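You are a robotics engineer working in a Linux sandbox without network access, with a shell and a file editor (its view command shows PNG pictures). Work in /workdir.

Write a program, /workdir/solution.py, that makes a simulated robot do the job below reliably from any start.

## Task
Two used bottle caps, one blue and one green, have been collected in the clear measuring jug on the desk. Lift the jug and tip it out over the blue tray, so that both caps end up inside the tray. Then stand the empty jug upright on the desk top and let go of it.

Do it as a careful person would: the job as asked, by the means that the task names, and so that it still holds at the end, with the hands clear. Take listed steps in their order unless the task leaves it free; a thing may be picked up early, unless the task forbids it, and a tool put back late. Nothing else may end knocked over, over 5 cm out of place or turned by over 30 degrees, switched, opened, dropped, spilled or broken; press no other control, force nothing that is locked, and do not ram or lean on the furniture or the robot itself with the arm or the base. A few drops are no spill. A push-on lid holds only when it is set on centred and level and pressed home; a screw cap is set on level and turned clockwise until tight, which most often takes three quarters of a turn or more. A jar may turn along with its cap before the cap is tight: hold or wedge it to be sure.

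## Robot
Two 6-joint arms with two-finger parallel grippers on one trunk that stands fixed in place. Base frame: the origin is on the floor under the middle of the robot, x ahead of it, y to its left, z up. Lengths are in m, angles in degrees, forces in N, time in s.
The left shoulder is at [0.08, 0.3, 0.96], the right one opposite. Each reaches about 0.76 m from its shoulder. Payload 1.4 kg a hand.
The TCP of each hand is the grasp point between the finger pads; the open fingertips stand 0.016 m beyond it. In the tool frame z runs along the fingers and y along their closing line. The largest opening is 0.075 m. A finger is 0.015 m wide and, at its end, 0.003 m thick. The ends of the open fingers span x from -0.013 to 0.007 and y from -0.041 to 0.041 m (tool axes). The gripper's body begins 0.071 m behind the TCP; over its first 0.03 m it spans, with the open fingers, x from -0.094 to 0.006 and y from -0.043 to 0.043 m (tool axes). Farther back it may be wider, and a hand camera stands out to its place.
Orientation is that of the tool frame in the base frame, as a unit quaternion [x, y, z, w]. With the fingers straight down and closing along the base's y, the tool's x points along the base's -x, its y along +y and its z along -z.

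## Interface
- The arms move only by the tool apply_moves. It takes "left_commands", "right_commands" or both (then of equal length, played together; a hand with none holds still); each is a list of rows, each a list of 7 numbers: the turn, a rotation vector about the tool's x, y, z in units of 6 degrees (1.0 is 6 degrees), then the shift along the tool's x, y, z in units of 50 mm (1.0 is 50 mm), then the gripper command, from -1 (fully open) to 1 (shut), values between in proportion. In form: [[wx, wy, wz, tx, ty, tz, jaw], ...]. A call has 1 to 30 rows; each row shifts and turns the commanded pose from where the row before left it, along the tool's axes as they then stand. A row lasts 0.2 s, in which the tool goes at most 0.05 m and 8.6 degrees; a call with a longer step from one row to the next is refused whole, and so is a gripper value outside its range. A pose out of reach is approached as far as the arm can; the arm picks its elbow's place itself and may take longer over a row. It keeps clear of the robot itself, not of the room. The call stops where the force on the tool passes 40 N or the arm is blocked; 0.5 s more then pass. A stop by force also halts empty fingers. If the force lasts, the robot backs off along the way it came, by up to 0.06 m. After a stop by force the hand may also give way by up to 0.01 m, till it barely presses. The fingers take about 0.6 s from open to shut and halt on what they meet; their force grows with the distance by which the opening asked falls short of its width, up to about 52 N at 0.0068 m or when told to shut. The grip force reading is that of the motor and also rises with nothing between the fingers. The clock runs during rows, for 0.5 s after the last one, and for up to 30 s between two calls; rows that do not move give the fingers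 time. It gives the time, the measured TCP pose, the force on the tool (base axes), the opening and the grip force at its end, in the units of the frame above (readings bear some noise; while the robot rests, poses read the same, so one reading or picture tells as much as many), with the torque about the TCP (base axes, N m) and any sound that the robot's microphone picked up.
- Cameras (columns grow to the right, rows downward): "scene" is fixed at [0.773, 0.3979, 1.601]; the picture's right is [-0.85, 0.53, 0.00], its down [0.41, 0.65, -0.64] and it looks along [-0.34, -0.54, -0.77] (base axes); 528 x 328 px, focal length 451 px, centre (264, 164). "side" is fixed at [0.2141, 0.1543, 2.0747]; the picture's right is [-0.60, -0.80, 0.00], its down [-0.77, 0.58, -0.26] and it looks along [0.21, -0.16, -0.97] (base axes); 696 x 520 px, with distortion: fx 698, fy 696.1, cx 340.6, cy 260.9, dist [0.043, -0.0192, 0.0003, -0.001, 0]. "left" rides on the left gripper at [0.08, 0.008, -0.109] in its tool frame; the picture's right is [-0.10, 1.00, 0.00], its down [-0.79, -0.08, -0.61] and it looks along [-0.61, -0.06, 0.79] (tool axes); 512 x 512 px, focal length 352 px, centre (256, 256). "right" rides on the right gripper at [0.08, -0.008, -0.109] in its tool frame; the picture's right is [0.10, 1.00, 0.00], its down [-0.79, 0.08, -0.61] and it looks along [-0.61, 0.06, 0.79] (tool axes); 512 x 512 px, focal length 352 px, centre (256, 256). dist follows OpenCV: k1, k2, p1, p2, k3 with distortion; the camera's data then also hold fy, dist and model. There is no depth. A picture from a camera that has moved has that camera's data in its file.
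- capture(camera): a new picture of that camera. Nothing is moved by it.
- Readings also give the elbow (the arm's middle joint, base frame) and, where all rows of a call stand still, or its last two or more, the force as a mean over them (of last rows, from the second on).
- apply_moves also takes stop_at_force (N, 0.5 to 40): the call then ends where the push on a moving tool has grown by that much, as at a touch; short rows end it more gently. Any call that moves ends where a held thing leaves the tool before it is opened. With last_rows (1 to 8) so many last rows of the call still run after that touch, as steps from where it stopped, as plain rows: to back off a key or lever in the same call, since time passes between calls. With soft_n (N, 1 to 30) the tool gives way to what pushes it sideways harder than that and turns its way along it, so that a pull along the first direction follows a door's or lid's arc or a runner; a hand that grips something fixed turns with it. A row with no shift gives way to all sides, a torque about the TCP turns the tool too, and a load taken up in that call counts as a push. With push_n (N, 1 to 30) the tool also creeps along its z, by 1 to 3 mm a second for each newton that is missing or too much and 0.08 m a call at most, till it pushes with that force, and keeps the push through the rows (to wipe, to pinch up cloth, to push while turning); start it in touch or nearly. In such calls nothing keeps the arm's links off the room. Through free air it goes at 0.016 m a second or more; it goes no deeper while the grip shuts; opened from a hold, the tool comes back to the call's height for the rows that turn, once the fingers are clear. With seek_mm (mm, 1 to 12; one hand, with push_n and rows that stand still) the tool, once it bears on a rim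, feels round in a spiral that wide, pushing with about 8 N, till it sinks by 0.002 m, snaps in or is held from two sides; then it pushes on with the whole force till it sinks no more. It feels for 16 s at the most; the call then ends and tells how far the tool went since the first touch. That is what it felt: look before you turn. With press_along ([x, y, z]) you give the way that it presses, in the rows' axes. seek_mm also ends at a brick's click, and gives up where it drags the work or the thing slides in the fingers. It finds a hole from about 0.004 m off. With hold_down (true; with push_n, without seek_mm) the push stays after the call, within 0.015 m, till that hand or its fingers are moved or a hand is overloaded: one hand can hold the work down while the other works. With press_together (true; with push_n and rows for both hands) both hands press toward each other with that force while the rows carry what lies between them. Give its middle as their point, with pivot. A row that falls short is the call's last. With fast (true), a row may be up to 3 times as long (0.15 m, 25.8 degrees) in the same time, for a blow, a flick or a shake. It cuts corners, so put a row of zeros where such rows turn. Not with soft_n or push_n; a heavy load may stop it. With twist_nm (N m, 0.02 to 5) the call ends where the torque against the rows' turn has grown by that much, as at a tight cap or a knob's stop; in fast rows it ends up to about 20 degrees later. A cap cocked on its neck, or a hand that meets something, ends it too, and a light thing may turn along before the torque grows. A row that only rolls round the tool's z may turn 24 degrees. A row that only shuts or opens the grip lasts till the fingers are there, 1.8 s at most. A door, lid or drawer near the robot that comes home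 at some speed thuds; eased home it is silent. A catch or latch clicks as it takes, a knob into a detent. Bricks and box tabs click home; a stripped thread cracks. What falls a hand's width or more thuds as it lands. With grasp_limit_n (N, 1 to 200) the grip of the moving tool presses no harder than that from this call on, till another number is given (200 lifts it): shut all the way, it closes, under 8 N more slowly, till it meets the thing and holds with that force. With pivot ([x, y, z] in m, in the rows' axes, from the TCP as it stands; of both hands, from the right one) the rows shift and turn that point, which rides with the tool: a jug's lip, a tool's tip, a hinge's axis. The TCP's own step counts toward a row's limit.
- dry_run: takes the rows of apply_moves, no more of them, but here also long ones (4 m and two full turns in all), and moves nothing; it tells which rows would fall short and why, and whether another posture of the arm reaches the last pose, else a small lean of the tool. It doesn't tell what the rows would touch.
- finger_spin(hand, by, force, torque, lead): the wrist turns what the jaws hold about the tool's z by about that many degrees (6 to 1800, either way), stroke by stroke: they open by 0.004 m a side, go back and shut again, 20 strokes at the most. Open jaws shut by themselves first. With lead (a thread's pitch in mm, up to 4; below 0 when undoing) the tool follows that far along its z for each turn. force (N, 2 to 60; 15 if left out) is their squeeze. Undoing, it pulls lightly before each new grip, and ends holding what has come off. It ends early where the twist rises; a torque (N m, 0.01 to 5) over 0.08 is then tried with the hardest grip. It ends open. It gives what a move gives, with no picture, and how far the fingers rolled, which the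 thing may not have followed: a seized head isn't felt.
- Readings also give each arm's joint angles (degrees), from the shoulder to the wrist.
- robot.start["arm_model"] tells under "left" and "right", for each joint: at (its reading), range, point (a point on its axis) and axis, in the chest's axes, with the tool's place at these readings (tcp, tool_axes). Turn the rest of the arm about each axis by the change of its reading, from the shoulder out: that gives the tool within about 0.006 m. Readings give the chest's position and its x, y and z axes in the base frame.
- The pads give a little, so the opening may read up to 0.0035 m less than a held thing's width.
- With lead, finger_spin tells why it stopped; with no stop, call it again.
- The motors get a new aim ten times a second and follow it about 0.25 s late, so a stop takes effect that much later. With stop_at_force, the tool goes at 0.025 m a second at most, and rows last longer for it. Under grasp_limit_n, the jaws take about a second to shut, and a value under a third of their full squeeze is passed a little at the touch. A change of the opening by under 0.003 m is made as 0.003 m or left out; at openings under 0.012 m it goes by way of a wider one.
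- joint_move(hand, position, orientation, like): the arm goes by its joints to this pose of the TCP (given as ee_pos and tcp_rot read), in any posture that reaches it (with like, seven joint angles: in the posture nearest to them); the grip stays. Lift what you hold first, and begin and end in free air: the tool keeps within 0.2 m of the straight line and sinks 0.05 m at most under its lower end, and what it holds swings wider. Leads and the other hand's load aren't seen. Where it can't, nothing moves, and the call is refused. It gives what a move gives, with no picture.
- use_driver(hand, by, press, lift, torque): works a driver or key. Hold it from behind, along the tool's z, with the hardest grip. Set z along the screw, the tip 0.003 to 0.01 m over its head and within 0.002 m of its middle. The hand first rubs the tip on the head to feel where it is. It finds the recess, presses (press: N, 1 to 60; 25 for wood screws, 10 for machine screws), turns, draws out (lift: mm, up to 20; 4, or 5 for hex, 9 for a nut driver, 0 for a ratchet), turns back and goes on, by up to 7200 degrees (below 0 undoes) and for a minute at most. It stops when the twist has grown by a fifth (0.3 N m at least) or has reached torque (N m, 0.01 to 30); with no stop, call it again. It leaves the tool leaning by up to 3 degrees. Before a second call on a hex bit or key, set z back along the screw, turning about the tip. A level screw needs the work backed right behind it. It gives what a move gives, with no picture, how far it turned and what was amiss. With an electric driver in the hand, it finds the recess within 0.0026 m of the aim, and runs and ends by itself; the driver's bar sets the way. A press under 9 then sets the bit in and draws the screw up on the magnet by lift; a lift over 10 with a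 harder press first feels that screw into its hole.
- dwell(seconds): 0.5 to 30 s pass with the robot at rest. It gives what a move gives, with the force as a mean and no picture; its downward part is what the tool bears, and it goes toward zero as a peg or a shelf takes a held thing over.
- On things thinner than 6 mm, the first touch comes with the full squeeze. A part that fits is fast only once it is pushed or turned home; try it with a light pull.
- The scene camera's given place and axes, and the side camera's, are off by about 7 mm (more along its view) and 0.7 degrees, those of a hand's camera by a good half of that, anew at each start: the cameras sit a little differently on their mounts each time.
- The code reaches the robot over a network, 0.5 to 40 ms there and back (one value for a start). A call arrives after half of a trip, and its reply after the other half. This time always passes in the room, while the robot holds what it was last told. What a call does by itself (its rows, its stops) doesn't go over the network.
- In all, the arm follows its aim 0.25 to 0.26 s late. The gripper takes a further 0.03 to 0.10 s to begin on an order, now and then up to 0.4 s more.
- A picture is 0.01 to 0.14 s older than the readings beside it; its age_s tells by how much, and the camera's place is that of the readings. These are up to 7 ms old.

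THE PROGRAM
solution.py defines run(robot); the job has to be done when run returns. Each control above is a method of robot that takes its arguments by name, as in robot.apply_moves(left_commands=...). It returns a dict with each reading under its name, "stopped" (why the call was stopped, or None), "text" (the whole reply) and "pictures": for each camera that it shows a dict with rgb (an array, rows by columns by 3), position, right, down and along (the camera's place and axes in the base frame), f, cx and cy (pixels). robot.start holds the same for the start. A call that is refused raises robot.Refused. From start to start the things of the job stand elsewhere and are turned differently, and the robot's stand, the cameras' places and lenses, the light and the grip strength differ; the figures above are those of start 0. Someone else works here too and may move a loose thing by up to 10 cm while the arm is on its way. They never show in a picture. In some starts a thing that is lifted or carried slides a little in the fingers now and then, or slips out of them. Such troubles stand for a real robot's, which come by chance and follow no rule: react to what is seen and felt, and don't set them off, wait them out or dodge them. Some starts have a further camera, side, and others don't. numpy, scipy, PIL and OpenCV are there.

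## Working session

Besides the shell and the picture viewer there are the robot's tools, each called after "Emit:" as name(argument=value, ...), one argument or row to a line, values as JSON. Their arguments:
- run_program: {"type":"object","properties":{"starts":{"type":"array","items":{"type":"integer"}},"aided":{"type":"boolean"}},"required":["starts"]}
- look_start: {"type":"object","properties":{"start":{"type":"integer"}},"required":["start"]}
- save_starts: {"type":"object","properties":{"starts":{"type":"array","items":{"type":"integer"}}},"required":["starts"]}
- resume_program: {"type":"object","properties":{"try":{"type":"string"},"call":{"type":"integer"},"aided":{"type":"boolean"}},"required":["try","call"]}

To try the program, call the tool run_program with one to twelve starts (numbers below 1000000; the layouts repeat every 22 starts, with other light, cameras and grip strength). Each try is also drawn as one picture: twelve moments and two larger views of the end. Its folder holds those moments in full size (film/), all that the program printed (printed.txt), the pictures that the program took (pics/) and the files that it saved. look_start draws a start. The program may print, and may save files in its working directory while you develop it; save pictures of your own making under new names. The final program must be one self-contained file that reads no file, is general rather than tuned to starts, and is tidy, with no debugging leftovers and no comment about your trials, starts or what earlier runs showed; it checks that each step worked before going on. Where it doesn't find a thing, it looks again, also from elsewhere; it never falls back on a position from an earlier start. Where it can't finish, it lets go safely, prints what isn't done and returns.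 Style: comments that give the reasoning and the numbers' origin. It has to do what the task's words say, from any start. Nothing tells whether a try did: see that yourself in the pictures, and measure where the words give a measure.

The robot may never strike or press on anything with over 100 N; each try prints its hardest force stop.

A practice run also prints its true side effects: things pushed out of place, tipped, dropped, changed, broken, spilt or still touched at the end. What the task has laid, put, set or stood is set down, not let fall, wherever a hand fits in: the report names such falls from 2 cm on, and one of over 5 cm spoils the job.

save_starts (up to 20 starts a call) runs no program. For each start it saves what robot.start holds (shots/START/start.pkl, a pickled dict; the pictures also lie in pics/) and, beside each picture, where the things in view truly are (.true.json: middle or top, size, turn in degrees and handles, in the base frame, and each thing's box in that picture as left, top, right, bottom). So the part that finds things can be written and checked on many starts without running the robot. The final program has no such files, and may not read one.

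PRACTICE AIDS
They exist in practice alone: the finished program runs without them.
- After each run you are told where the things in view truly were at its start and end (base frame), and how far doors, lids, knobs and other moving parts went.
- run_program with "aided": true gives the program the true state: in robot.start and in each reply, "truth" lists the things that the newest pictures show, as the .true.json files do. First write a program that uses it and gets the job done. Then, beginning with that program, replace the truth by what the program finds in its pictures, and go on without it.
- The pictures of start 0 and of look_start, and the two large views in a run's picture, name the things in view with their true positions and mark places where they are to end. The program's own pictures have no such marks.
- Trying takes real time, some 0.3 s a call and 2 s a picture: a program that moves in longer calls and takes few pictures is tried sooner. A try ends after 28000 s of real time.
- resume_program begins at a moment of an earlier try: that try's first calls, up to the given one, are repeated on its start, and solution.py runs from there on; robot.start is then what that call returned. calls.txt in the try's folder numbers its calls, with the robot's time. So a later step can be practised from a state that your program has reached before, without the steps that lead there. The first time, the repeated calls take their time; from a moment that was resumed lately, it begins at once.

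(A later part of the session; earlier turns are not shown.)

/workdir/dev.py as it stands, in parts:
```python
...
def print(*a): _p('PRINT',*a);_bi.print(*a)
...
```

Emit:
run_program(
  starts=[124,125,127,128,129,130,131,132,133,135,136,137],
)

```text
start 124: the program ran to its end; ended at 79 s after 50 calls; force stops 0; side effects: none; picture: runs/044_start124/film.png
truly, at the start (base frame, m): measuring jug middle [0.671, -0.014, 0.833], turned -90.0 degrees; plastic tray middle [0.385, 0.052, 0.782], turned 172.0 degrees; used bottle cap middle [0.69, -0.02, 0.77], turned -90.0 degrees; used bottle cap middle [0.65, 0.02, 0.771], turned -90.0 degrees; grey desk top [0.73, 0.45, 0.76], turned -90.0 degrees; plaster flake middle [0.609, 0.038, 0.761], turned -90.0 degrees; desk bin pedal middle [0.699, 0.52, 0.789], turned to -0.0 degrees (shut 0.0, open 10.0); plaster flake middle [0.648, -0.012, 0.76], turned -13.0 degrees; pedal bin middle [0.765, 0.52, 0.916], turned -90.0 degrees
truly, at the end (base frame, m): measuring jug middle [0.707, -0.09, 0.832], turned -88.0 degrees; plastic tray middle [0.385, 0.052, 0.782], turned 172.0 degrees; used bottle cap middle [0.431, 0.112, 0.769], turned -93.0 degrees; used bottle cap middle [0.341, 0.112, 0.769], turned -113.0 degrees; grey desk top [0.73, 0.45, 0.76], turned -90.0 degrees; kitchen scale tare button middle [0.554, -0.725, 0.929], slid to -0.0 (shut 0.0, open 0.002); kitchen scale middle [0.64, -0.67, 0.919], turned -90.0 degrees
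truly, parts that move: desk bin pedal turns from 0 (shut) to 10 (open) degrees: -0 at the start, -0 to -0 on the way, -0 at the end; hand soap bottle pump slides from 0 (shut) to 13 (open) mm: -0 at the start, -0 to -0 on the way, -0 at the end; kitchen scale tare button slides from 0 (shut) to 2 (open) mm: -0 at the start, -0 to -0 on the way, -0 at the end
Done: both caps are in the tray and the empty jug stands on the desk.

start 125: the program ran to its end; ended at 87 s after 51 calls; force stops 0; side effects: none; picture: runs/044_start125/film.png
truly, at the start (base frame, m): measuring jug middle [0.721, -0.064, 0.833], turned -90.0 degrees; plastic tray middle [0.504, -0.103, 0.782], turned 91.0 degrees; used bottle cap middle [0.74, -0.07, 0.77], turned -90.0 degrees; used bottle cap middle [0.7, -0.03, 0.771], turned -90.0 degrees; grey desk top [0.78, 0.4, 0.76], turned -90.0 degrees; desk bin pedal middle [0.749, 0.47, 0.789], turned to -0.0 degrees (shut 0.0, open 10.0); plaster flake middle [0.659, -0.012, 0.761], turned -90.0 degrees
truly, at the end (base frame, m): measuring jug middle [0.762, -0.122, 0.832], turned -89.0 degrees; plastic tray middle [0.504, -0.103, 0.782], turned 91.0 degrees; used bottle cap middle [0.555, -0.021, 0.769], turned 16.0 degrees; used bottle cap middle [0.425, -0.01, 0.769], turned -157.0 degrees; grey desk top [0.78, 0.4, 0.76], turned -90.0 degrees
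truly, parts that move: desk bin pedal turns from 0 (shut) to 10 (open) degrees: -0 at the start, -0 to -0 on the way, -0 at the end; hand soap bottle pump slides from 0 (shut) to 13 (open) mm: -0 at the start, -0 to -0 on the way, -0 at the end
Done: both caps are in the tray and the empty jug stands on the desk.

start 127: the program ran to its end; ended at 83 s after 53 calls; force stops 0; side effects: none; picture: runs/044_start127/film.png
truly, at the start (base frame, m): measuring jug middle [0.721, -0.064, 0.833], turned -90.0 degrees; plastic tray middle [0.466, 0.048, 0.782], turned 96.0 degrees; used bottle cap middle [0.74, -0.07, 0.77], turned -90.0 degrees; used bottle cap middle [0.7, -0.03, 0.771], turned -90.0 degrees; grey desk top [0.78, 0.4, 0.76], turned -90.0 degrees; desk bin pedal middle [0.749, 0.47, 0.789], turned to -0.0 degrees (shut 0.0, open 10.0); plaster flake middle [0.698, -0.062, 0.76], turned -13.0 degrees; plaster flake middle [0.659, -0.012, 0.761], turned -90.0 degrees
truly, at the end (base frame, m): measuring jug middle [0.756, -0.132, 0.832], turned -88.0 degrees; plastic tray middle [0.466, 0.048, 0.782], turned 96.0 degrees; used bottle cap middle [0.456, 0.133, 0.769], turned 163.0 degrees; used bottle cap middle [0.4, 0.005, 0.769], turned -93.0 degrees; grey desk top [0.78, 0.4, 0.76], turned -90.0 degrees
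truly, parts that move: desk bin pedal turns from 0 (shut) to 10 (open) degrees: -0 at the start, -0 to -0 on the way, -0 at the end; hand soap bottle pump slides from 0 (shut) to 13 (open) mm: -0 at the start, -0 to -0 on the way, -0 at the end
Done: both caps are in the tray and the empty jug stands on the desk.

start 128: the program ran to its end; ended at 84 s after 50 calls; force stops 0; side effects: none; picture: runs/044_start128/film.png
truly, at the start (base frame, m): measuring jug middle [0.721, -0.014, 0.833], turned -90.0 degrees; plastic tray middle [0.46, -0.048, 0.782], turned -96.0 degrees; used bottle cap middle [0.74, -0.02, 0.77], turned -90.0 degrees; used bottle cap middle [0.7, 0.02, 0.771], turned -90.0 degrees; grey desk top [0.78, 0.45, 0.76], turned -90.0 degrees; plaster flake middle [0.659, 0.038, 0.761], turned -90.0 degrees; desk bin pedal middle [0.749, 0.52, 0.789], turned to -0.0 degrees (shut 0.0, open 10.0)
truly, at the end (base frame, m): measuring jug middle [0.774, -0.091, 0.832], turned -89.0 degrees; plastic tray middle [0.46, -0.048, 0.782], turned -96.0 degrees; used bottle cap middle [0.492, -0.07, 0.769], turned 56.0 degrees; used bottle cap middle [0.386, -0.017, 0.769], turned -59.0 degrees; grey desk top [0.78, 0.45, 0.76], turned -90.0 degrees; kitchen scale tare button middle [0.604, -0.725, 0.929], slid to -0.0 (shut 0.0, open 0.002)
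truly, parts that move: desk bin pedal turns from 0 (shut) to 10 (open) degrees: -0 at the start, -0 to -0 on the way, -0 at the end; hand soap bottle pump slides from 0 (shut) to 13 (open) mm: -0 at the start, -0 to -0 on the way, -0 at the end; kitchen scale tare button slides from 0 (shut) to 2 (open) mm: -0 at the start, -0 to -0 on the way, -0 at the end
Done: both caps are in the tray and the empty jug stands on the desk.

start 129: the program ran to its end; ended at 81 s after 53 calls; force stops 0; side effects: none; picture: runs/044_start129/film.png
truly, at the start (base frame, m): measuring jug middle [0.771, -0.014, 0.833], turned -90.0 degrees; plastic tray middle [0.515, -0.069, 0.782], turned 79.0 degrees; used bottle cap middle [0.79, -0.02, 0.77], turned -90.0 degrees; used bottle cap middle [0.75, 0.02, 0.771], turned -90.0 degrees; grey desk top [0.83, 0.45, 0.76], turned -90.0 degrees; plaster flake middle [0.709, 0.038, 0.761], turned -90.0 degrees
truly, at the end (base frame, m): measuring jug middle [0.784, -0.098, 0.832], turned -89.0 degrees; plastic tray middle [0.515, -0.069, 0.782], turned 79.0 degrees; used bottle cap middle [0.546, -0.069, 0.769], turned -170.0 degrees; used bottle cap middle [0.461, 0.049, 0.778], turned 168.0 degrees; grey desk top [0.83, 0.45, 0.76], turned -90.0 degrees
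truly, parts that move: hand soap bottle pump slides from 0 (shut) to 13 (open) mm: -0 at the start, -0 to -0 on the way, -0 at the end; green spray bottle trigger turns from 0 (shut) to 20 (open) degrees: -0 at the start, -0 to -0 on the way, -0 at the end
Done: both caps are in the tray and the empty jug stands on the desk.

start 130: the program ran to its end; ended at 84 s after 52 calls; force stops 0; side effects: none; picture: runs/044_start130/film.png
truly, at the start (base frame, m): measuring jug middle [0.721, -0.014, 0.833], turned -90.0 degrees; plastic tray middle [0.508, 0.102, 0.782], turned -78.0 degrees; used bottle cap middle [0.74, -0.02, 0.77], turned -90.0 degrees; used bottle cap middle [0.7, 0.02, 0.771], turned -90.0 degrees; grey desk top [0.78, 0.45, 0.76], turned -90.0 degrees; plaster flake middle [0.659, 0.038, 0.761], turned -90.0 degrees; desk bin pedal middle [0.749, 0.52, 0.789], turned to -0.0 degrees (shut 0.0, open 10.0); plaster flake middle [0.732, 0.053, 0.761], turned 64.0 degrees; plaster flake middle [0.698, -0.012, 0.76], turned -13.0 degrees
truly, at the end (base frame, m): measuring jug middle [0.734, 0.096, 0.832], turned -89.0 degrees; plastic tray middle [0.508, 0.102, 0.782], turned -78.0 degrees; used bottle cap middle [0.496, 0.207, 0.778], turned 9.0 degrees; used bottle cap middle [0.468, 0.113, 0.769], turned -175.0 degrees; grey desk top [0.78, 0.45, 0.76], turned -90.0 degrees; kitchen scale tare button middle [0.604, -0.725, 0.929], slid to -0.0 (shut 0.0, open 0.002)
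truly, parts that move: desk bin pedal turns from 0 (shut) to 10 (open) degrees: -0 at the start, -0 to -0 on the way, -0 at the end; hand soap bottle pump slides from 0 (shut) to 13 (open) mm: -0 at the start, -0 to -0 on the way, -0 at the end; green spray bottle trigger turns from 0 (shut) to 20 (open) degrees: -0 at the start, -0 to -0 on the way, -0 at the end; kitchen scale tare button slides from 0 (shut) to 2 (open) mm: -0 at the start, -0 to -0 on the way, -0 at the end
Done: both caps are in the tray and the empty jug stands on the desk.

start 131: the program ran to its end; ended at 82 s after 51 calls; force stops 0; side effects: none; picture: runs/044_start131/film.png
truly, at the start (base frame, m): measuring jug middle [0.671, -0.014, 0.833], turned -90.0 degrees; plastic tray middle [0.406, -0.121, 0.782], turned 147.0 degrees; used bottle cap middle [0.69, -0.02, 0.77], turned -90.0 degrees; used bottle cap middle [0.65, 0.02, 0.771], turned -90.0 degrees; grey desk top [0.73, 0.45, 0.76], turned -90.0 degrees; plaster flake middle [0.609, 0.038, 0.761], turned -90.0 degrees; desk bin pedal middle [0.699, 0.52, 0.789], turned to -0.0 degrees (shut 0.0, open 10.0); plaster flake middle [0.682, 0.053, 0.761], turned 64.0 degrees; plaster flake middle [0.648, -0.012, 0.76], turned -13.0 degrees; pedal bin middle [0.765, 0.52, 0.916], turned -90.0 degrees; kitchen scale middle [0.64, -0.67, 0.919], turned -90.0 degrees
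truly, at the end (base frame, m): measuring jug middle [0.713, -0.075, 0.832], turned -89.0 degrees; plastic tray middle [0.406, -0.121, 0.782], turned 147.0 degrees; used bottle cap middle [0.337, -0.045, 0.769], turned -67.0 degrees; used bottle cap middle [0.394, -0.066, 0.769], turned -132.0 degrees; grey desk top [0.73, 0.45, 0.76], turned -90.0 degrees; kitchen scale tare button middle [0.554, -0.725, 0.929], slid to -0.0 (shut 0.0, open 0.002); kitchen scale middle [0.64, -0.67, 0.919], turned -90.0 degrees
truly, parts that move: desk bin pedal turns from 0 (shut) to 10 (open) degrees: -0 at the start, -0 to -0 on the way, -0 at the end; hand soap bottle pump slides from 0 (shut) to 13 (open) mm: -0 at the start, -0 to -0 on the way, -0 at the end; kitchen scale tare button slides from 0 (shut) to 2 (open) mm: -0 at the start, -0 to -0 on the way, -0 at the end
Done: both caps are in the tray and the empty jug stands on the desk.

start 132: the program ran to its end; ended at 88 s after 51 calls; force stops 0; side effects: none; picture: runs/044_start132/film.png
truly, at the start (base frame, m): measuring jug middle [0.721, -0.014, 0.833], turned -90.0 degrees; plastic tray middle [0.452, -0.026, 0.782], turned -7.0 degrees; used bottle cap middle [0.74, -0.02, 0.77], turned -90.0 degrees; used bottle cap middle [0.7, 0.02, 0.771], turned -90.0 degrees; grey desk top [0.78, 0.45, 0.76], turned -90.0 degrees; plaster flake middle [0.659, 0.038, 0.761], turned -90.0 degrees; desk bin pedal middle [0.749, 0.52, 0.789], turned to -0.0 degrees (shut 0.0, open 10.0)
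truly, at the end (base frame, m): measuring jug middle [0.752, -0.081, 0.832], turned -90.0 degrees; plastic tray middle [0.452, -0.026, 0.782], turned -7.0 degrees; used bottle cap middle [0.519, 0.015, 0.778], turned 2.0 degrees; used bottle cap middle [0.445, -0.079, 0.769], turned -75.0 degrees; grey desk top [0.78, 0.45, 0.76], turned -90.0 degrees; kitchen scale tare button middle [0.604, -0.725, 0.929], slid to -0.0 (shut 0.0, open 0.002)
truly, parts that move: desk bin pedal turns from 0 (shut) to 10 (open) degrees: -0 at the start, -0 to -0 on the way, -0 at the end; hand soap bottle pump slides from 0 (shut) to 13 (open) mm: -0 at the start, -0 to -0 on the way, -0 at the end; green spray bottle trigger turns from 0 (shut) to 20 (open) degrees: -0 at the start, -0 to -0 on the way, -0 at the end; kitchen scale tare button slides from 0 (shut) to 2 (open) mm: -0 at the start, -0 to -0 on the way, -0 at the end
Done: both caps are in the tray and the empty jug stands on the desk.

start 133: the program ran to its end; ended at 93 s after 55 calls; force stops 0; side effects: none; picture: runs/044_start133/film.png
truly, at the start (base frame, m): measuring jug middle [0.721, -0.014, 0.833], turned -90.0 degrees; plastic tray middle [0.445, 0.015, 0.782], turned -173.0 degrees; used bottle cap middle [0.74, -0.02, 0.77], turned -90.0 degrees; used bottle cap middle [0.7, 0.02, 0.771], turned -90.0 degrees; grey desk top [0.78, 0.45, 0.76], turned -90.0 degrees; plaster flake middle [0.659, 0.038, 0.761], turned -90.0 degrees; desk bin pedal middle [0.749, 0.52, 0.789], turned to -0.0 degrees (shut 0.0, open 10.0); plaster flake middle [0.698, -0.012, 0.76], turned -13.0 degrees; plaster flake middle [0.732, 0.053, 0.761], turned 64.0 degrees
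truly, at the end (base frame, m): measuring jug middle [0.75, -0.073, 0.832], turned -89.0 degrees; plastic tray middle [0.445, 0.015, 0.782], turned -173.0 degrees; used bottle cap middle [0.423, 0.062, 0.778], turned 147.0 degrees; used bottle cap middle [0.358, 0.024, 0.769], turned 121.0 degrees; grey desk top [0.78, 0.45, 0.76], turned -90.0 degrees; kitchen scale tare button middle [0.604, -0.725, 0.929], slid to -0.0 (shut 0.0, open 0.002)
truly, parts that move: desk bin pedal turns from 0 (shut) to 10 (open) degrees: -0 at the start, -0 to -0 on the way, -0 at the end; hand soap bottle pump slides from 0 (shut) to 13 (open) mm: -0 at the start, -0 to -0 on the way, -0 at the end; kitchen scale tare button slides from 0 (shut) to 2 (open) mm: -0 at the start, -0 to -0 on the way, -0 at the end
Done: both caps are in the tray and the empty jug stands on the desk.

start 135: the program ran to its end; ended at 133 s after 83 calls; force stops 0; side effects: none; picture: runs/044_start135/film.png
truly, at the start (base frame, m): measuring jug middle [0.771, -0.014, 0.833], turned -90.0 degrees; plastic tray middle [0.489, 0.014, 0.782], turned 96.0 degrees; used bottle cap middle [0.79, -0.02, 0.77], turned -90.0 degrees; used bottle cap middle [0.75, 0.02, 0.771], turned -90.0 degrees; grey desk top [0.83, 0.45, 0.76], turned -90.0 degrees; plaster flake middle [0.709, 0.038, 0.761], turned -90.0 degrees
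truly, at the end (base frame, m): measuring jug middle [0.719, -0.09, 0.832], turned -86.0 degrees; plastic tray middle [0.489, 0.014, 0.782], turned 96.0 degrees; used bottle cap middle [0.465, 0.0, 0.769], turned -157.0 degrees; used bottle cap middle [0.423, 0.019, 0.769], turned 31.0 degrees; grey desk top [0.83, 0.45, 0.76], turned -90.0 degrees
truly, parts that move: hand soap bottle pump slides from 0 (shut) to 13 (open) mm: -0 at the start, -0 to -0 on the way, -0 at the end
Setback: the jug no longer sits square in the fingers.
Done: both caps are in the tray and the empty jug stands on the desk.

start 136: the program ran to its end; ended at 84 s after 48 calls; force stops 0; side effects: none; picture: runs/044_start136/film.png
truly, at the start (base frame, m): measuring jug middle [0.671, -0.014, 0.833], turned -90.0 degrees; plastic tray middle [0.416, 0.079, 0.782], turned -135.0 degrees; used bottle cap middle [0.69, -0.02, 0.77], turned -90.0 degrees; used bottle cap middle [0.65, 0.02, 0.771], turned -90.0 degrees; grey desk top [0.73, 0.45, 0.76], turned -90.0 degrees; plaster flake middle [0.609, 0.038, 0.761], turned -90.0 degrees; desk bin pedal middle [0.699, 0.52, 0.789], turned to -0.0 degrees (shut 0.0, open 10.0); pedal bin middle [0.765, 0.52, 0.916], turned -90.0 degrees
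truly, at the end (base frame, m): measuring jug middle [0.73, -0.095, 0.832], turned -89.0 degrees; plastic tray middle [0.416, 0.079, 0.782], turned -135.0 degrees; used bottle cap middle [0.319, 0.08, 0.778], turned 80.0 degrees; used bottle cap middle [0.303, 0.046, 0.778], turned 168.0 degrees; grey desk top [0.73, 0.45, 0.76], turned -90.0 degrees; kitchen scale tare button middle [0.554, -0.725, 0.929], slid to -0.0 (shut 0.0, open 0.002); kitchen scale middle [0.64, -0.67, 0.919], turned -90.0 degrees
truly, parts that move: desk bin pedal turns from 0 (shut) to 10 (open) degrees: -0 at the start, -0 to -0 on the way, -0 at the end; hand soap bottle pump slides from 0 (shut) to 13 (open) mm: -0 at the start, -0 to -0 on the way, -0 at the end; kitchen scale tare button slides from 0 (shut) to 2 (open) mm: -0 at the start, -0 to -0 on the way, -0 at the end
Done: both caps are in the tray and the empty jug stands on the desk.

start 137: the program ran to its end; ended at 82 s after 53 calls; force stops 0; side effects: none; picture: runs/044_start137/film.png
truly, at the start (base frame, m): measuring jug middle [0.771, -0.014, 0.833], turned -90.0 degrees; plastic tray middle [0.512, -0.054, 0.782], turned -121.0 degrees; used bottle cap middle [0.79, -0.02, 0.77], turned -90.0 degrees; used bottle cap middle [0.75, 0.02, 0.771], turned -90.0 degrees; grey desk top [0.83, 0.45, 0.76], turned -90.0 degrees; plaster flake middle [0.709, 0.038, 0.761], turned -90.0 degrees
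truly, at the end (base frame, m): measuring jug middle [0.799, -0.084, 0.832], turned -87.0 degrees; plastic tray middle [0.512, -0.054, 0.782], turned -121.0 degrees; used bottle cap middle [0.492, -0.031, 0.769], turned -48.0 degrees; used bottle cap middle [0.472, 0.038, 0.778], turned -32.0 degrees; grey desk top [0.83, 0.45, 0.76], turned -90.0 degrees
truly, parts that move: hand soap bottle pump slides from 0 (shut) to 13 (open) mm: -0 at the start, -0 to -0 on the way, -0 at the end
Done: both caps are in the tray and the empty jug stands on the desk.
```

```bash
cd /workdir && python3 - <<'E'
import numpy as np
D={124:((0.385,0.052,172),[(0.431,0.112),(0.341,0.112)],(0.707,-0.09)),
125:((0.504,-0.103,91),[(0.555,-0.021),(0.425,-0.01)],(0.762,-0.122)),
127:((0.466,0.048,96),[(0.456,0.133),(0.4,0.005)],(0.756,-0.132)),
128:((0.46,-0.048,-96),[(0.492,-0.07),(0.386,-0.017)],(0.774,-0.091)),
129:((0.515,-0.069,79),[(0.546,-0.069),(0.461,0.049)],(0.784,-0.098)),
130:((0.508,0.102,-78),[(0.496,0.207),(0.468,0.113)],(0.734,0.096)),
131:((0.406,-0.121,147),[(0.337,-0.045),(0.394,-0.066)],(0.713,-0.075)),
132:((0.452,-0.026,-7),[(0.519,0.015),(0.445,-0.079)],(0.752,-0.081)),
133:((0.445,0.015,-173),[(0.423,0.062),(0.358,0.024)],(0.75,-0.073)),
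135:((0.489,0.014,96),[(0.465,0.0),(0.423,0.019)],(0.719,-0.09)),
136:((0.416,0.079,-135),[(0.319,0.08),(0.303,0.046)],(0.73,-0.095)),
137:((0.512,-0.054,-121),[(0.492,-0.031),(0.472,0.038)],(0.799,-0.084))}
for k,((x,y,a),caps,j) in D.items():
    a=np.radians(a);R=np.array([[np.cos(a),-np.sin(a)],[np.sin(a),np.cos(a)]])
    f=lambda p:(np.array(p)-[x,y])@R
    print(k,[ (f(c).round(3).tolist(), round(float((np.array([.135,.114])-abs(f(c))).min()),3)) for c in caps], 'jug',f(j).round(3))
E
```

```text
124 [([-0.037, -0.066], 0.048), ([0.052, -0.053], 0.061)] jug [-0.339  0.096]
125 [([0.081, -0.052], 0.054), ([0.094, 0.077], 0.037)] jug [-0.023 -0.258]
127 [([0.086, 0.001], 0.049), ([-0.036, 0.07], 0.044)] jug [-0.209 -0.27 ]
128 [([0.019, 0.034], 0.08), ([-0.023, -0.077], 0.037)] jug [0.01  0.317]
129 [([0.006, -0.03], 0.084), ([0.106, 0.076], 0.029)] jug [ 0.023 -0.27 ]
130 [([-0.105, 0.01], 0.03), ([-0.019, -0.037], 0.077)] jug [0.053 0.22 ]
131 [([0.099, -0.026], 0.036), ([0.04, -0.04], 0.074)] jug [-0.232 -0.206]
132 [([0.062, 0.049], 0.065), ([-0.0, -0.053], 0.061)] jug [ 0.304 -0.018]
133 [([0.016, -0.049], 0.065), ([0.085, -0.02], 0.05)] jug [-0.292  0.125]
135 [([-0.011, 0.025], 0.089), ([0.012, 0.065], 0.049)] jug [-0.127 -0.218]
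136 [([0.068, -0.069], 0.045), ([0.103, -0.057], 0.032)] jug [-0.099  0.345]
137 [([-0.009, -0.029], 0.085), ([-0.058, -0.082], 0.032)] jug [-0.122  0.261]
```

View /workdir/runs/044_start135/film.png

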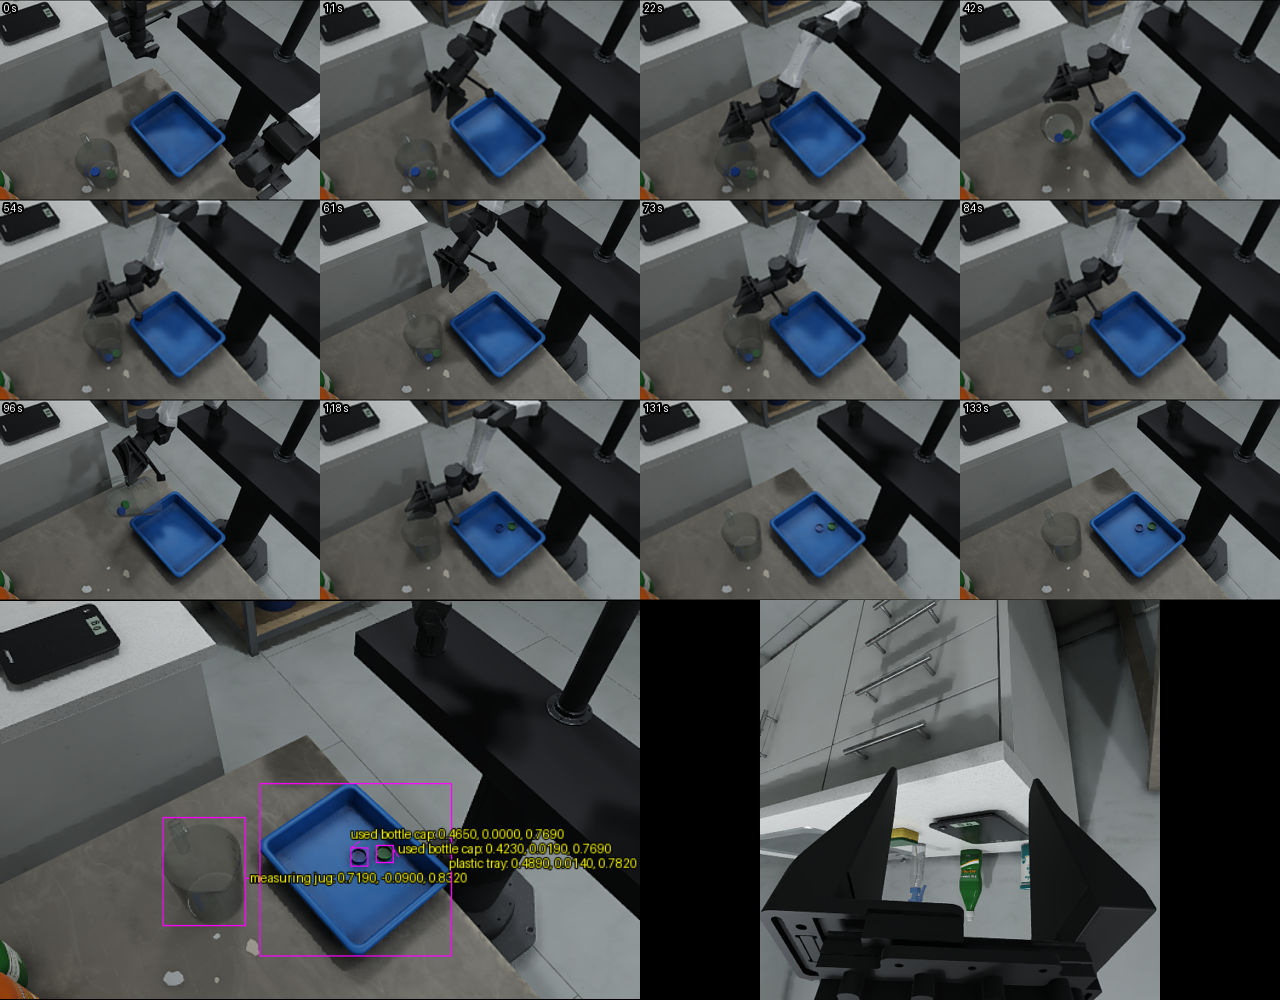

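View /workdir/runs/044_start130/film.png

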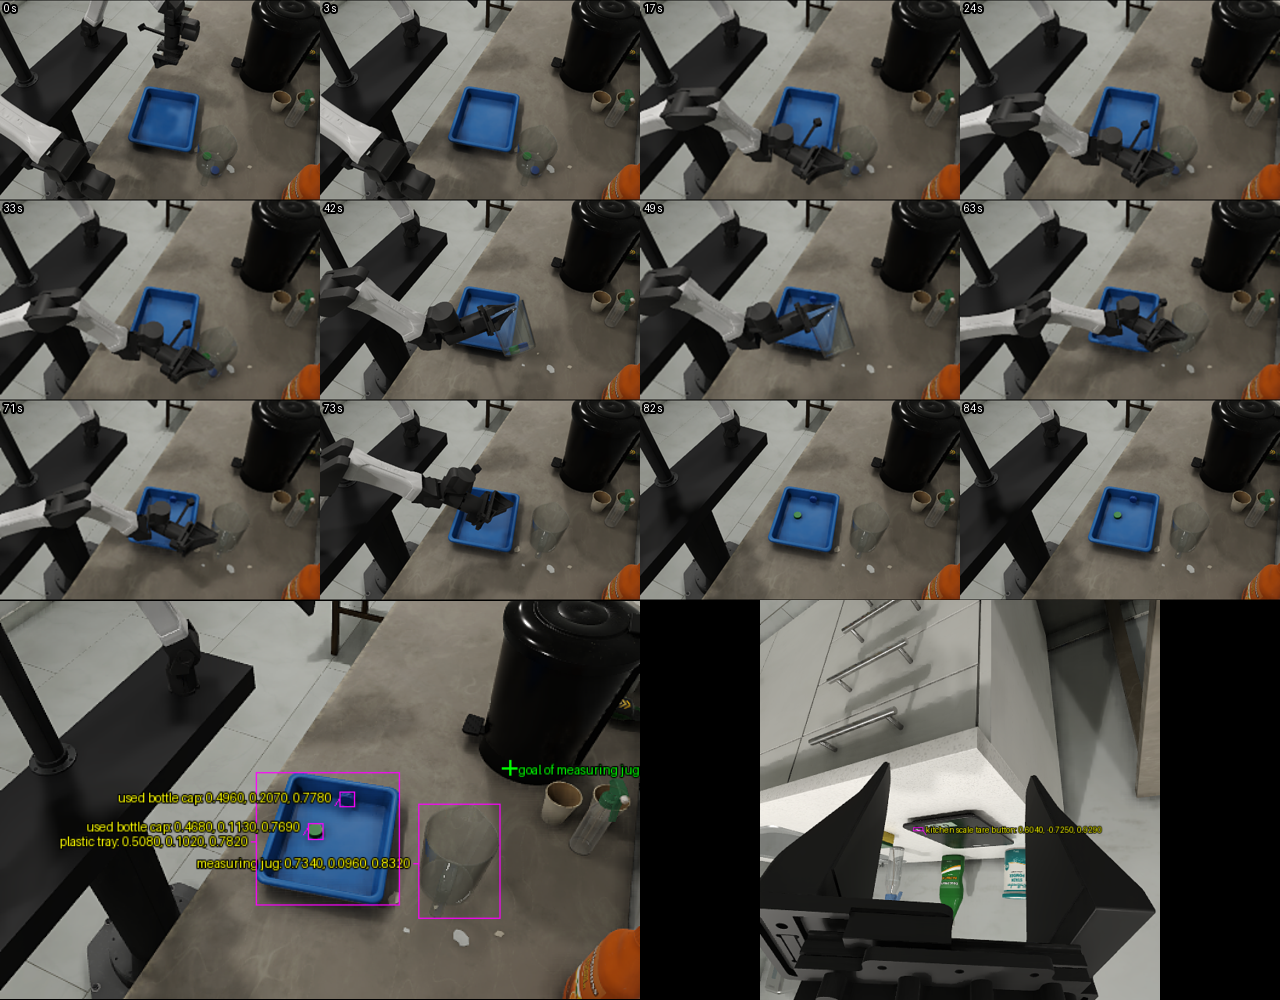

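Emit:
run_program(
  starts=[138,139,140,141,142,143,144,145,170,332],
)

```text
start 138: the program ran to its end; ended at 87 s after 50 calls; force stops 0; side effects: none; picture: runs/045_start138/film.png
truly, at the start (base frame, m): measuring jug middle [0.721, -0.014, 0.833], turned -90.0 degrees; plastic tray middle [0.458, 0.065, 0.782], turned 94.0 degrees; used bottle cap middle [0.74, -0.02, 0.77], turned -90.0 degrees; used bottle cap middle [0.7, 0.02, 0.771], turned -90.0 degrees; grey desk top [0.78, 0.45, 0.76], turned -90.0 degrees; plaster flake middle [0.659, 0.038, 0.761], turned -90.0 degrees; desk bin pedal middle [0.749, 0.52, 0.789], turned to -0.0 degrees (shut 0.0, open 10.0); plaster flake middle [0.732, 0.053, 0.761], turned 64.0 degrees; plaster flake middle [0.698, -0.012, 0.76], turned -13.0 degrees
truly, at the end (base frame, m): measuring jug middle [0.766, -0.08, 0.832], turned -90.0 degrees; plastic tray middle [0.458, 0.065, 0.782], turned 94.0 degrees; used bottle cap middle [0.419, 0.161, 0.778], turned -75.0 degrees; used bottle cap middle [0.471, 0.111, 0.769], turned -36.0 degrees; grey desk top [0.78, 0.45, 0.76], turned -90.0 degrees; kitchen scale tare button middle [0.604, -0.725, 0.929], slid to -0.0 (shut 0.0, open 0.002)
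truly, parts that move: desk bin pedal turns from 0 (shut) to 10 (open) degrees: -0 at the start, -0 to -0 on the way, -0 at the end; hand soap bottle pump slides from 0 (shut) to 13 (open) mm: -0 at the start, -0 to -0 on the way, -0 at the end; kitchen scale tare button slides from 0 (shut) to 2 (open) mm: -0 at the start, -0 to -0 on the way, -0 at the end
Done: both caps are in the tray and the empty jug stands on the desk.

start 139: the program ran to its end; ended at 76 s after 51 calls; force stops 0; side effects: none; picture: runs/045_start139/film.png
truly, at the start (base frame, m): measuring jug middle [0.721, 0.036, 0.833], turned -90.0 degrees; plastic tray middle [0.443, 0.114, 0.782], turned -77.0 degrees; used bottle cap middle [0.74, 0.03, 0.77], turned -90.0 degrees; used bottle cap middle [0.7, 0.07, 0.771], turned -90.0 degrees; plaster flake middle [0.659, 0.088, 0.761], turned -90.0 degrees; kitchen scale middle [0.69, -0.62, 0.919], turned -90.0 degrees
truly, at the end (base frame, m): measuring jug middle [0.765, -0.045, 0.832], turned -89.0 degrees; plastic tray middle [0.443, 0.114, 0.782], turned -77.0 degrees; used bottle cap middle [0.475, 0.163, 0.769], turned -170.0 degrees; used bottle cap middle [0.404, 0.058, 0.769], turned 168.0 degrees; kitchen scale tare button middle [0.604, -0.675, 0.929], slid to -0.0 (shut 0.0, open 0.002); kitchen scale middle [0.69, -0.62, 0.919], turned -90.0 degrees
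truly, parts that move: hand soap bottle pump slides from 0 (shut) to 13 (open) mm: -0 at the start, -0 to -0 on the way, -0 at the end; green spray bottle trigger turns from 0 (shut) to 20 (open) degrees: -0 at the start, -0 to -0 on the way, -0 at the end; kitchen scale tare button slides from 0 (shut) to 2 (open) mm: -0 at the start, -0 to -0 on the way, -0 at the end
Done: both caps are in the tray and the empty jug stands on the desk.

start 140: the program ran to its end; ended at 193 s after 119 calls; force stops 0; side effects: none; picture: runs/045_start140/film.png
truly, at the start (base frame, m): measuring jug middle [0.499, -0.52, 0.833], turned -135.0 degrees; plastic tray middle [0.395, -0.308, 0.782], turned 60.0 degrees; used bottle cap middle [0.509, -0.537, 0.77], turned -135.0 degrees; used bottle cap middle [0.509, -0.481, 0.771], turned -135.0 degrees; grey desk top [0.87, -0.233, 0.76], turned -135.0 degrees; plaster flake middle [0.493, -0.439, 0.761], turned -135.0 degrees; plaster flake middle [0.566, -0.548, 0.761], turned 96.0 degrees
truly, at the end (base frame, m): measuring jug middle [0.639, -0.509, 0.832], turned -135.0 degrees; plastic tray middle [0.395, -0.308, 0.782], turned 60.0 degrees; used bottle cap middle [0.441, -0.251, 0.778], turned 44.0 degrees; used bottle cap middle [0.36, -0.301, 0.778], turned -48.0 degrees; grey desk top [0.87, -0.233, 0.76], turned -135.0 degrees; plaster flake middle [0.485, -0.502, 0.76], turned -58.0 degrees; plaster flake middle [0.493, -0.439, 0.761], turned -135.0 degrees; plaster flake middle [0.566, -0.548, 0.761], turned 96.0 degrees
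truly, parts that move: hand soap bottle pump slides from 0 (shut) to 13 (open) mm: -0 at the start, -0 to -0 on the way, -0 at the end; green spray bottle trigger turns from 0 (shut) to 20 (open) degrees: -0 at the start, -0 to -0 on the way, -0 at the end; right desk drawer slides from 0 (shut) to 310 (open) mm: 0 at the start, 0 to 0 on the way, 0 at the end
Setback: the jug no longer sits square in the fingers.
Setback: the hold on the handle is not firm (opening 16.6 mm).
Done: both caps are in the tray and the empty jug stands on the desk.

start 141: the program ran to its end; ended at 80 s after 48 calls; force stops 0; side effects: none; picture: runs/045_start141/film.png
truly, at the start (base frame, m): measuring jug middle [0.671, 0.036, 0.833], turned -90.0 degrees; plastic tray middle [0.408, -0.096, 0.782], turned 174.0 degrees; used bottle cap middle [0.69, 0.03, 0.77], turned -90.0 degrees; used bottle cap middle [0.65, 0.07, 0.771], turned -90.0 degrees; plaster flake middle [0.609, 0.088, 0.761], turned -90.0 degrees; kitchen scale middle [0.64, -0.62, 0.919], turned -90.0 degrees; kitchen scale tare button middle [0.554, -0.675, 0.929], slid to -0.0 (shut 0.0, open 0.002); desk bin pedal middle [0.699, 0.57, 0.789], turned to -0.0 degrees (shut 0.0, open 10.0); plaster flake middle [0.737, 0.063, 0.761], turned 141.0 degrees
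truly, at the end (base frame, m): measuring jug middle [0.707, -0.032, 0.832], turned -90.0 degrees; plastic tray middle [0.408, -0.096, 0.782], turned 174.0 degrees; used bottle cap middle [0.485, -0.087, 0.769], turned -150.0 degrees; used bottle cap middle [0.328, -0.035, 0.769], turned -107.0 degrees; kitchen scale tare button middle [0.554, -0.675, 0.929], slid to -0.0 (shut 0.0, open 0.002); kitchen scale middle [0.64, -0.62, 0.919], turned -90.0 degrees
truly, parts that move: kitchen scale tare button slides from 0 (shut) to 2 (open) mm: -0 at the start, -0 to -0 on the way, -0 at the end; desk bin pedal turns from 0 (shut) to 10 (open) degrees: -0 at the start, -0 to -0 on the way, -0 at the end; hand soap bottle pump slides from 0 (shut) to 13 (open) mm: -0 at the start, -0 to -0 on the way, -0 at the end; green spray bottle trigger turns from 0 (shut) to 20 (open) degrees: -0 at the start, -0 to -0 on the way, -0 at the end
Done: both caps are in the tray and the empty jug stands on the desk.

start 142: the program ran to its end; ended at 76 s after 48 calls; force stops 0; side effects: none; picture: runs/045_start142/film.png
truly, at the start (base frame, m): measuring jug middle [0.671, 0.036, 0.833], turned -90.0 degrees; plastic tray middle [0.397, 0.14, 0.782], turned 82.0 degrees; used bottle cap middle [0.69, 0.03, 0.77], turned -90.0 degrees; used bottle cap middle [0.65, 0.07, 0.771], turned -90.0 degrees; grey desk top [0.73, 0.5, 0.76], turned -90.0 degrees; plaster flake middle [0.609, 0.088, 0.761], turned -90.0 degrees; plaster flake middle [0.648, 0.038, 0.76], turned -13.0 degrees; kitchen scale middle [0.64, -0.62, 0.919], turned -90.0 degrees; desk bin pedal middle [0.699, 0.57, 0.789], turned to -0.0 degrees (shut 0.0, open 10.0); plaster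 flake middle [0.737, 0.063, 0.761], turned 141.0 degrees
truly, at the end (base frame, m): measuring jug middle [0.713, -0.033, 0.832], turned -89.0 degrees; plastic tray middle [0.397, 0.14, 0.782], turned 82.0 degrees; used bottle cap middle [0.415, 0.224, 0.769], turned 10.0 degrees; used bottle cap middle [0.307, 0.061, 0.769], turned 30.0 degrees; grey desk top [0.73, 0.5, 0.76], turned -90.0 degrees; kitchen scale tare button middle [0.554, -0.675, 0.929], slid to -0.0 (shut 0.0, open 0.002); kitchen scale middle [0.64, -0.62, 0.919], turned -90.0 degrees
truly, parts that move: desk bin pedal turns from 0 (shut) to 10 (open) degrees: -0 at the start, -0 to -0 on the way, -0 at the end; hand soap bottle pump slides from 0 (shut) to 13 (open) mm: -0 at the start, -0 to -0 on the way, -0 at the end; green spray bottle trigger turns from 0 (shut) to 20 (open) degrees: -0 at the start, -0 to -0 on the way, -0 at the end; kitchen scale tare button slides from 0 (shut) to 2 (open) mm: -0 at the start, -0 to -0 on the way, -0 at the end
Done: both caps are in the tray and the empty jug stands on the desk.

start 143: the program ran to its end; ended at 82 s after 51 calls; force stops 0; side effects: none; picture: runs/045_start143/film.png
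truly, at the start (base frame, m): measuring jug middle [0.721, -0.014, 0.833], turned -90.0 degrees; plastic tray middle [0.456, 0.071, 0.782], turned 180.0 degrees; used bottle cap middle [0.74, -0.02, 0.77], turned -90.0 degrees; used bottle cap middle [0.7, 0.02, 0.771], turned -90.0 degrees; plaster flake middle [0.659, 0.038, 0.761], turned -90.0 degrees; desk bin pedal middle [0.749, 0.52, 0.789], turned to -0.0 degrees (shut 0.0, open 10.0)
truly, at the end (base frame, m): measuring jug middle [0.752, -0.073, 0.832], turned -92.0 degrees; plastic tray middle [0.456, 0.071, 0.782], turned 180.0 degrees; used bottle cap middle [0.459, 0.139, 0.769], turned 82.0 degrees; used bottle cap middle [0.411, 0.141, 0.769], turned 0.0 degrees; kitchen scale tare button middle [0.604, -0.725, 0.929], slid to -0.0 (shut 0.0, open 0.002)
truly, parts that move: desk bin pedal turns from 0 (shut) to 10 (open) degrees: -0 at the start, -0 to -0 on the way, -0 at the end; hand soap bottle pump slides from 0 (shut) to 13 (open) mm: -0 at the start, -0 to -0 on the way, -0 at the end; green spray bottle trigger turns from 0 (shut) to 20 (open) degrees: -0 at the start, -0 to -0 on the way, -0 at the end; kitchen scale tare button slides from 0 (shut) to 2 (open) mm: -0 at the start, -0 to -0 on the way, -0 at the end
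Done: both caps are in the tray and the empty jug stands on the desk.

start 144: the program ran to its end; ended at 90 s after 51 calls; force stops 0; side effects: none; picture: runs/045_start144/film.png
truly, at the start (base frame, m): measuring jug middle [0.721, -0.014, 0.833], turned -90.0 degrees; plastic tray middle [0.478, 0.034, 0.782], turned 118.0 degrees; used bottle cap middle [0.74, -0.02, 0.77], turned -90.0 degrees; used bottle cap middle [0.7, 0.02, 0.771], turned -90.0 degrees; grey desk top [0.78, 0.45, 0.76], turned -90.0 degrees; plaster flake middle [0.659, 0.038, 0.761], turned -90.0 degrees; desk bin pedal middle [0.749, 0.52, 0.789], turned to -0.0 degrees (shut 0.0, open 10.0); plaster flake middle [0.698, -0.012, 0.76], turned -13.0 degrees
truly, at the end (base frame, m): measuring jug middle [0.769, -0.09, 0.832], turned -89.0 degrees; plastic tray middle [0.478, 0.034, 0.782], turned 118.0 degrees; used bottle cap middle [0.487, -0.03, 0.778], turned 142.0 degrees; used bottle cap middle [0.485, 0.101, 0.769], turned -121.0 degrees; grey desk top [0.78, 0.45, 0.76], turned -90.0 degrees; kitchen scale tare button middle [0.604, -0.725, 0.929], slid to -0.0 (shut 0.0, open 0.002)
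truly, parts that move: desk bin pedal turns from 0 (shut) to 10 (open) degrees: -0 at the start, -0 to -0 on the way, -0 at the end; hand soap bottle pump slides from 0 (shut) to 13 (open) mm: -0 at the start, -0 to -0 on the way, -0 at the end; kitchen scale tare button slides from 0 (shut) to 2 (open) mm: -0 at the start, -0 to -0 on the way, -0 at the end
Done: both caps are in the tray and the empty jug stands on the desk.

start 145: the program ran to its end; ended at 73 s after 48 calls; force stops 0; side effects: none; picture: runs/045_start145/film.png
truly, at the start (base frame, m): measuring jug middle [0.671, -0.014, 0.833], turned -90.0 degrees; plastic tray middle [0.453, 0.001, 0.782], turned -84.0 degrees; used bottle cap middle [0.69, -0.02, 0.77], turned -90.0 degrees; used bottle cap middle [0.65, 0.02, 0.771], turned -90.0 degrees; grey desk top [0.73, 0.45, 0.76], turned -90.0 degrees; plaster flake middle [0.609, 0.038, 0.761], turned -90.0 degrees; desk bin pedal middle [0.699, 0.52, 0.789], turned to -0.0 degrees (shut 0.0, open 10.0); plaster flake middle [0.648, -0.012, 0.76], turned -13.0 degrees; pedal bin middle [0.765, 0.52, 0.916], turned -90.0 degrees; kitchen scale middle [0.64, -0.67, 0.919], turned -90.0 degrees
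truly, at the end (base frame, m): measuring jug middle [0.701, -0.078, 0.832], turned -88.0 degrees; plastic tray middle [0.453, 0.001, 0.782], turned -84.0 degrees; used bottle cap middle [0.485, 0.103, 0.769], turned 145.0 degrees; used bottle cap middle [0.374, 0.007, 0.769], turned -151.0 degrees; grey desk top [0.73, 0.45, 0.76], turned -90.0 degrees; kitchen scale tare button middle [0.554, -0.725, 0.929], slid to -0.0 (shut 0.0, open 0.002); kitchen scale middle [0.64, -0.67, 0.919], turned -90.0 degrees
truly, parts that move: desk bin pedal turns from 0 (shut) to 10 (open) degrees: -0 at the start, -0 to -0 on the way, -0 at the end; hand soap bottle pump slides from 0 (shut) to 13 (open) mm: -0 at the start, -0 to -0 on the way, -0 at the end; kitchen scale tare button slides from 0 (shut) to 2 (open) mm: -0 at the start, -0 to -0 on the way, -0 at the end
Done: both caps are in the tray and the empty jug stands on the desk.

start 170: the program ran to its end; ended at 81 s after 54 calls; force stops 0; side effects: none; picture: runs/045_start170/film.png
truly, at the start (base frame, m): measuring jug middle [0.721, -0.064, 0.833], turned -90.0 degrees; plastic tray middle [0.459, 0.081, 0.782], turned -33.0 degrees; used bottle cap middle [0.74, -0.07, 0.77], turned -90.0 degrees; used bottle cap middle [0.7, -0.03, 0.771], turned -90.0 degrees; grey desk top [0.78, 0.4, 0.76], turned -90.0 degrees; desk bin pedal middle [0.749, 0.47, 0.789], turned to -0.0 degrees (shut 0.0, open 10.0); plaster flake middle [0.659, -0.012, 0.761], turned -90.0 degrees
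truly, at the end (base frame, m): measuring jug middle [0.777, -0.136, 0.832], turned -87.0 degrees; plastic tray middle [0.459, 0.081, 0.782], turned -33.0 degrees; used bottle cap middle [0.475, 0.157, 0.769], turned -119.0 degrees; used bottle cap middle [0.386, 0.035, 0.769], turned 34.0 degrees; grey desk top [0.78, 0.4, 0.76], turned -90.0 degrees
truly, parts that move: desk bin pedal turns from 0 (shut) to 10 (open) degrees: -0 at the start, -0 to -0 on the way, -0 at the end; hand soap bottle pump slides from 0 (shut) to 13 (open) mm: -0 at the start, -0 to -0 on the way, -0 at the end; green spray bottle trigger turns from 0 (shut) to 20 (open) degrees: -0 at the start, -0 to -0 on the way, -0 at the end
Done: both caps are in the tray and the empty jug stands on the desk.

start 332: the program ran to its end; ended at 74 s after 48 calls; force stops 0; side effects: none; picture: runs/045_start332/film.png
truly, at the start (base frame, m): measuring jug middle [0.721, 0.036, 0.833], turned -90.0 degrees; plastic tray middle [0.482, -0.022, 0.782], turned 77.0 degrees; used bottle cap middle [0.74, 0.03, 0.77], turned -90.0 degrees; used bottle cap middle [0.7, 0.07, 0.771], turned -90.0 degrees; grey desk top [0.78, 0.5, 0.76], turned -90.0 degrees; plaster flake middle [0.659, 0.088, 0.761], turned -90.0 degrees; plaster flake middle [0.698, 0.038, 0.76], turned -13.0 degrees; kitchen scale middle [0.69, -0.62, 0.919], turned -90.0 degrees
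truly, at the end (base frame, m): measuring jug middle [0.748, -0.038, 0.832], turned -89.0 degrees; plastic tray middle [0.482, -0.022, 0.782], turned 77.0 degrees; used bottle cap middle [0.517, 0.06, 0.769], turned 5.0 degrees; used bottle cap middle [0.402, -0.017, 0.769], turned 75.0 degrees; grey desk top [0.78, 0.5, 0.76], turned -90.0 degrees; kitchen scale tare button middle [0.604, -0.675, 0.929], slid to -0.0 (shut 0.0, open 0.002); kitchen scale middle [0.69, -0.62, 0.919], turned -90.0 degrees
truly, parts that move: hand soap bottle pump slides from 0 (shut) to 13 (open) mm: -0 at the start, -0 to -0 on the way, -0 at the end; kitchen scale tare button slides from 0 (shut) to 2 (open) mm: -0 at the start, -0 to -0 on the way, -0 at the end
Done: both caps are in the tray and the empty jug stands on the desk.
```

```bash
cd /workdir && python3 - <<'E'
import numpy as np
D={138:((0.458,0.065,94),[(0.419,0.161),(0.471,0.111)]),
139:((0.443,0.114,-77),[(0.475,0.163),(0.404,0.058)]),
140:((0.395,-0.308,60),[(0.441,-0.251),(0.36,-0.301)]),
141:((0.408,-0.096,174),[(0.485,-0.087),(0.328,-0.035)]),
142:((0.397,0.14,82),[(0.415,0.224),(0.307,0.061)]),
143:((0.456,0.071,180),[(0.459,0.139),(0.411,0.141)]),
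144:((0.478,0.034,118),[(0.487,-0.03),(0.485,0.101)]),
145:((0.453,0.001,-84),[(0.485,0.103),(0.374,0.007)]),
170:((0.459,0.081,-33),[(0.475,0.157),(0.386,0.035)]),
332:((0.482,-0.022,77),[(0.517,0.06),(0.402,-0.017)])}
for k,((x,y,a),caps) in D.items():
    a=np.radians(a);R=np.array([[np.cos(a),-np.sin(a)],[np.sin(a),np.cos(a)]])
    f=lambda p:(np.array(p)-[x,y])@R
    print(k,[round(float((np.array([.135,.114])-abs(f(c))).min()),3) for c in caps])
E
md5sum solution.py solution_final_candidate.py; cat runs/045_start140/calls.txt | cut -c1-140 | sed -n 1,125p | awk 'NR%1==0' | head -125
```

```text
138 [0.037, 0.09]
139 [0.072, 0.063]
140 [0.063, 0.08]
141 [0.059, 0.049]
142 [0.049, 0.036]
143 [0.046, 0.044]
144 [0.074, 0.076]
145 [0.037, 0.036]
170 [0.042, 0.036]
332 [0.047, 0.035]
65d4604848d93f845477fa0370e29183  solution.py
65d4604848d93f845477fa0370e29183  solution_final_candidate.py
1 2.8 s apply_moves
2 2.8 s capture
3 2.8 s capture
4 8.3 s apply_moves
5 8.3 s capture
6 12.4 s apply_moves
7 12.4 s capture
8 15.5 s apply_moves
9 15.5 s capture
10 18.2 s apply_moves
11 18.2 s capture
12 20.8 s apply_moves
13 20.8 s capture
14 23.4 s apply_moves
15 23.4 s capture
16 26.3 s apply_moves
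17 26.4 s capture
18 32.0 s apply_moves
19 33.3 s apply_moves
20 33.3 s capture
21 39.3 s apply_moves
22 39.3 s capture
23 42.0 s apply_moves
24 42.0 s capture
25 47.3 s apply_moves
26 47.3 s capture
27 49.6 s apply_moves
28 50.4 s apply_moves
29 51.2 s apply_moves
30 51.9 s apply_moves
31 53.2 s apply_moves
32 55.7 s apply_moves
33 57.0 s apply_moves
34 57.1 s capture
35 60.0 s apply_moves
36 62.1 s apply_moves
37 62.1 s capture
38 62.2 s capture
39 64.4 s apply_moves
40 64.4 s capture
41 68.3 s apply_moves
42 68.3 s capture
43 71.3 s apply_moves
44 71.3 s capture
45 73.7 s apply_moves
46 73.7 s capture
47 76.0 s apply_moves
48 76.0 s capture
49 78.4 s apply_moves
50 78.4 s capture
51 80.9 s apply_moves
52 80.9 s capture
53 86.4 s apply_moves
54 88.0 s apply_moves
55 88.0 s capture
56 93.1 s apply_moves
57 93.1 s capture
58 99.4 s apply_moves
59 99.4 s capture
60 104.7 s apply_moves
61 104.7 s capture
62 107.1 s apply_moves
63 108.2 s apply_moves
64 109.2 s apply_moves
65 109.9 s apply_moves
66 111.0 s apply_moves
67 113.1 s apply_moves
68 114.5 s apply_moves
69 114.5 s capture
70 117.2 s apply_moves
71 119.3 s apply_moves
72 119.3 s capture
73 119.3 s capture
74 121.6 s apply_moves
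75 121.7 s capture
76 125.4 s apply_moves
77 125.4 s capture
78 128.3 s apply_moves
79 128.3 s capture
80 130.8 s apply_moves
81 130.8 s capture
82 133.4 s apply_moves
83 133.4 s capture
84 135.8 s apply_moves
85 135.8 s capture
86 138.3 s apply_moves
87 138.3 s capture
88 143.4 s apply_moves
89 144.9 s apply_moves
90 144.9 s capture
91 150.5 s apply_moves
92 150.5 s capture
93 155.1 s apply_moves
94 155.1 s capture
95 156.5 s capture
96 156.6 s capture
97 163.4 s apply_moves
98 164.3 s apply_moves
99 168.2 s apply_moves
100 168.2 s capture
101 171.0 s apply_moves
102 171.0 s capture
103 173.8 s apply_moves
104 173.8 s capture
105 176.2 s apply_moves
106 177.3 s apply_moves
107 178.0 s apply_moves
108 179.3 s apply_moves
109 179.3 s capture
110 182.0 s apply_moves
111 184.1 s apply_moves
112 184.2 s capture
113 184.2 s capture
114 186.3 s apply_moves
115 186.3 s capture
116 191.9 s apply_moves
117 191.9 s capture
118 191.9 s capture
119 193.4 s apply_moves
```

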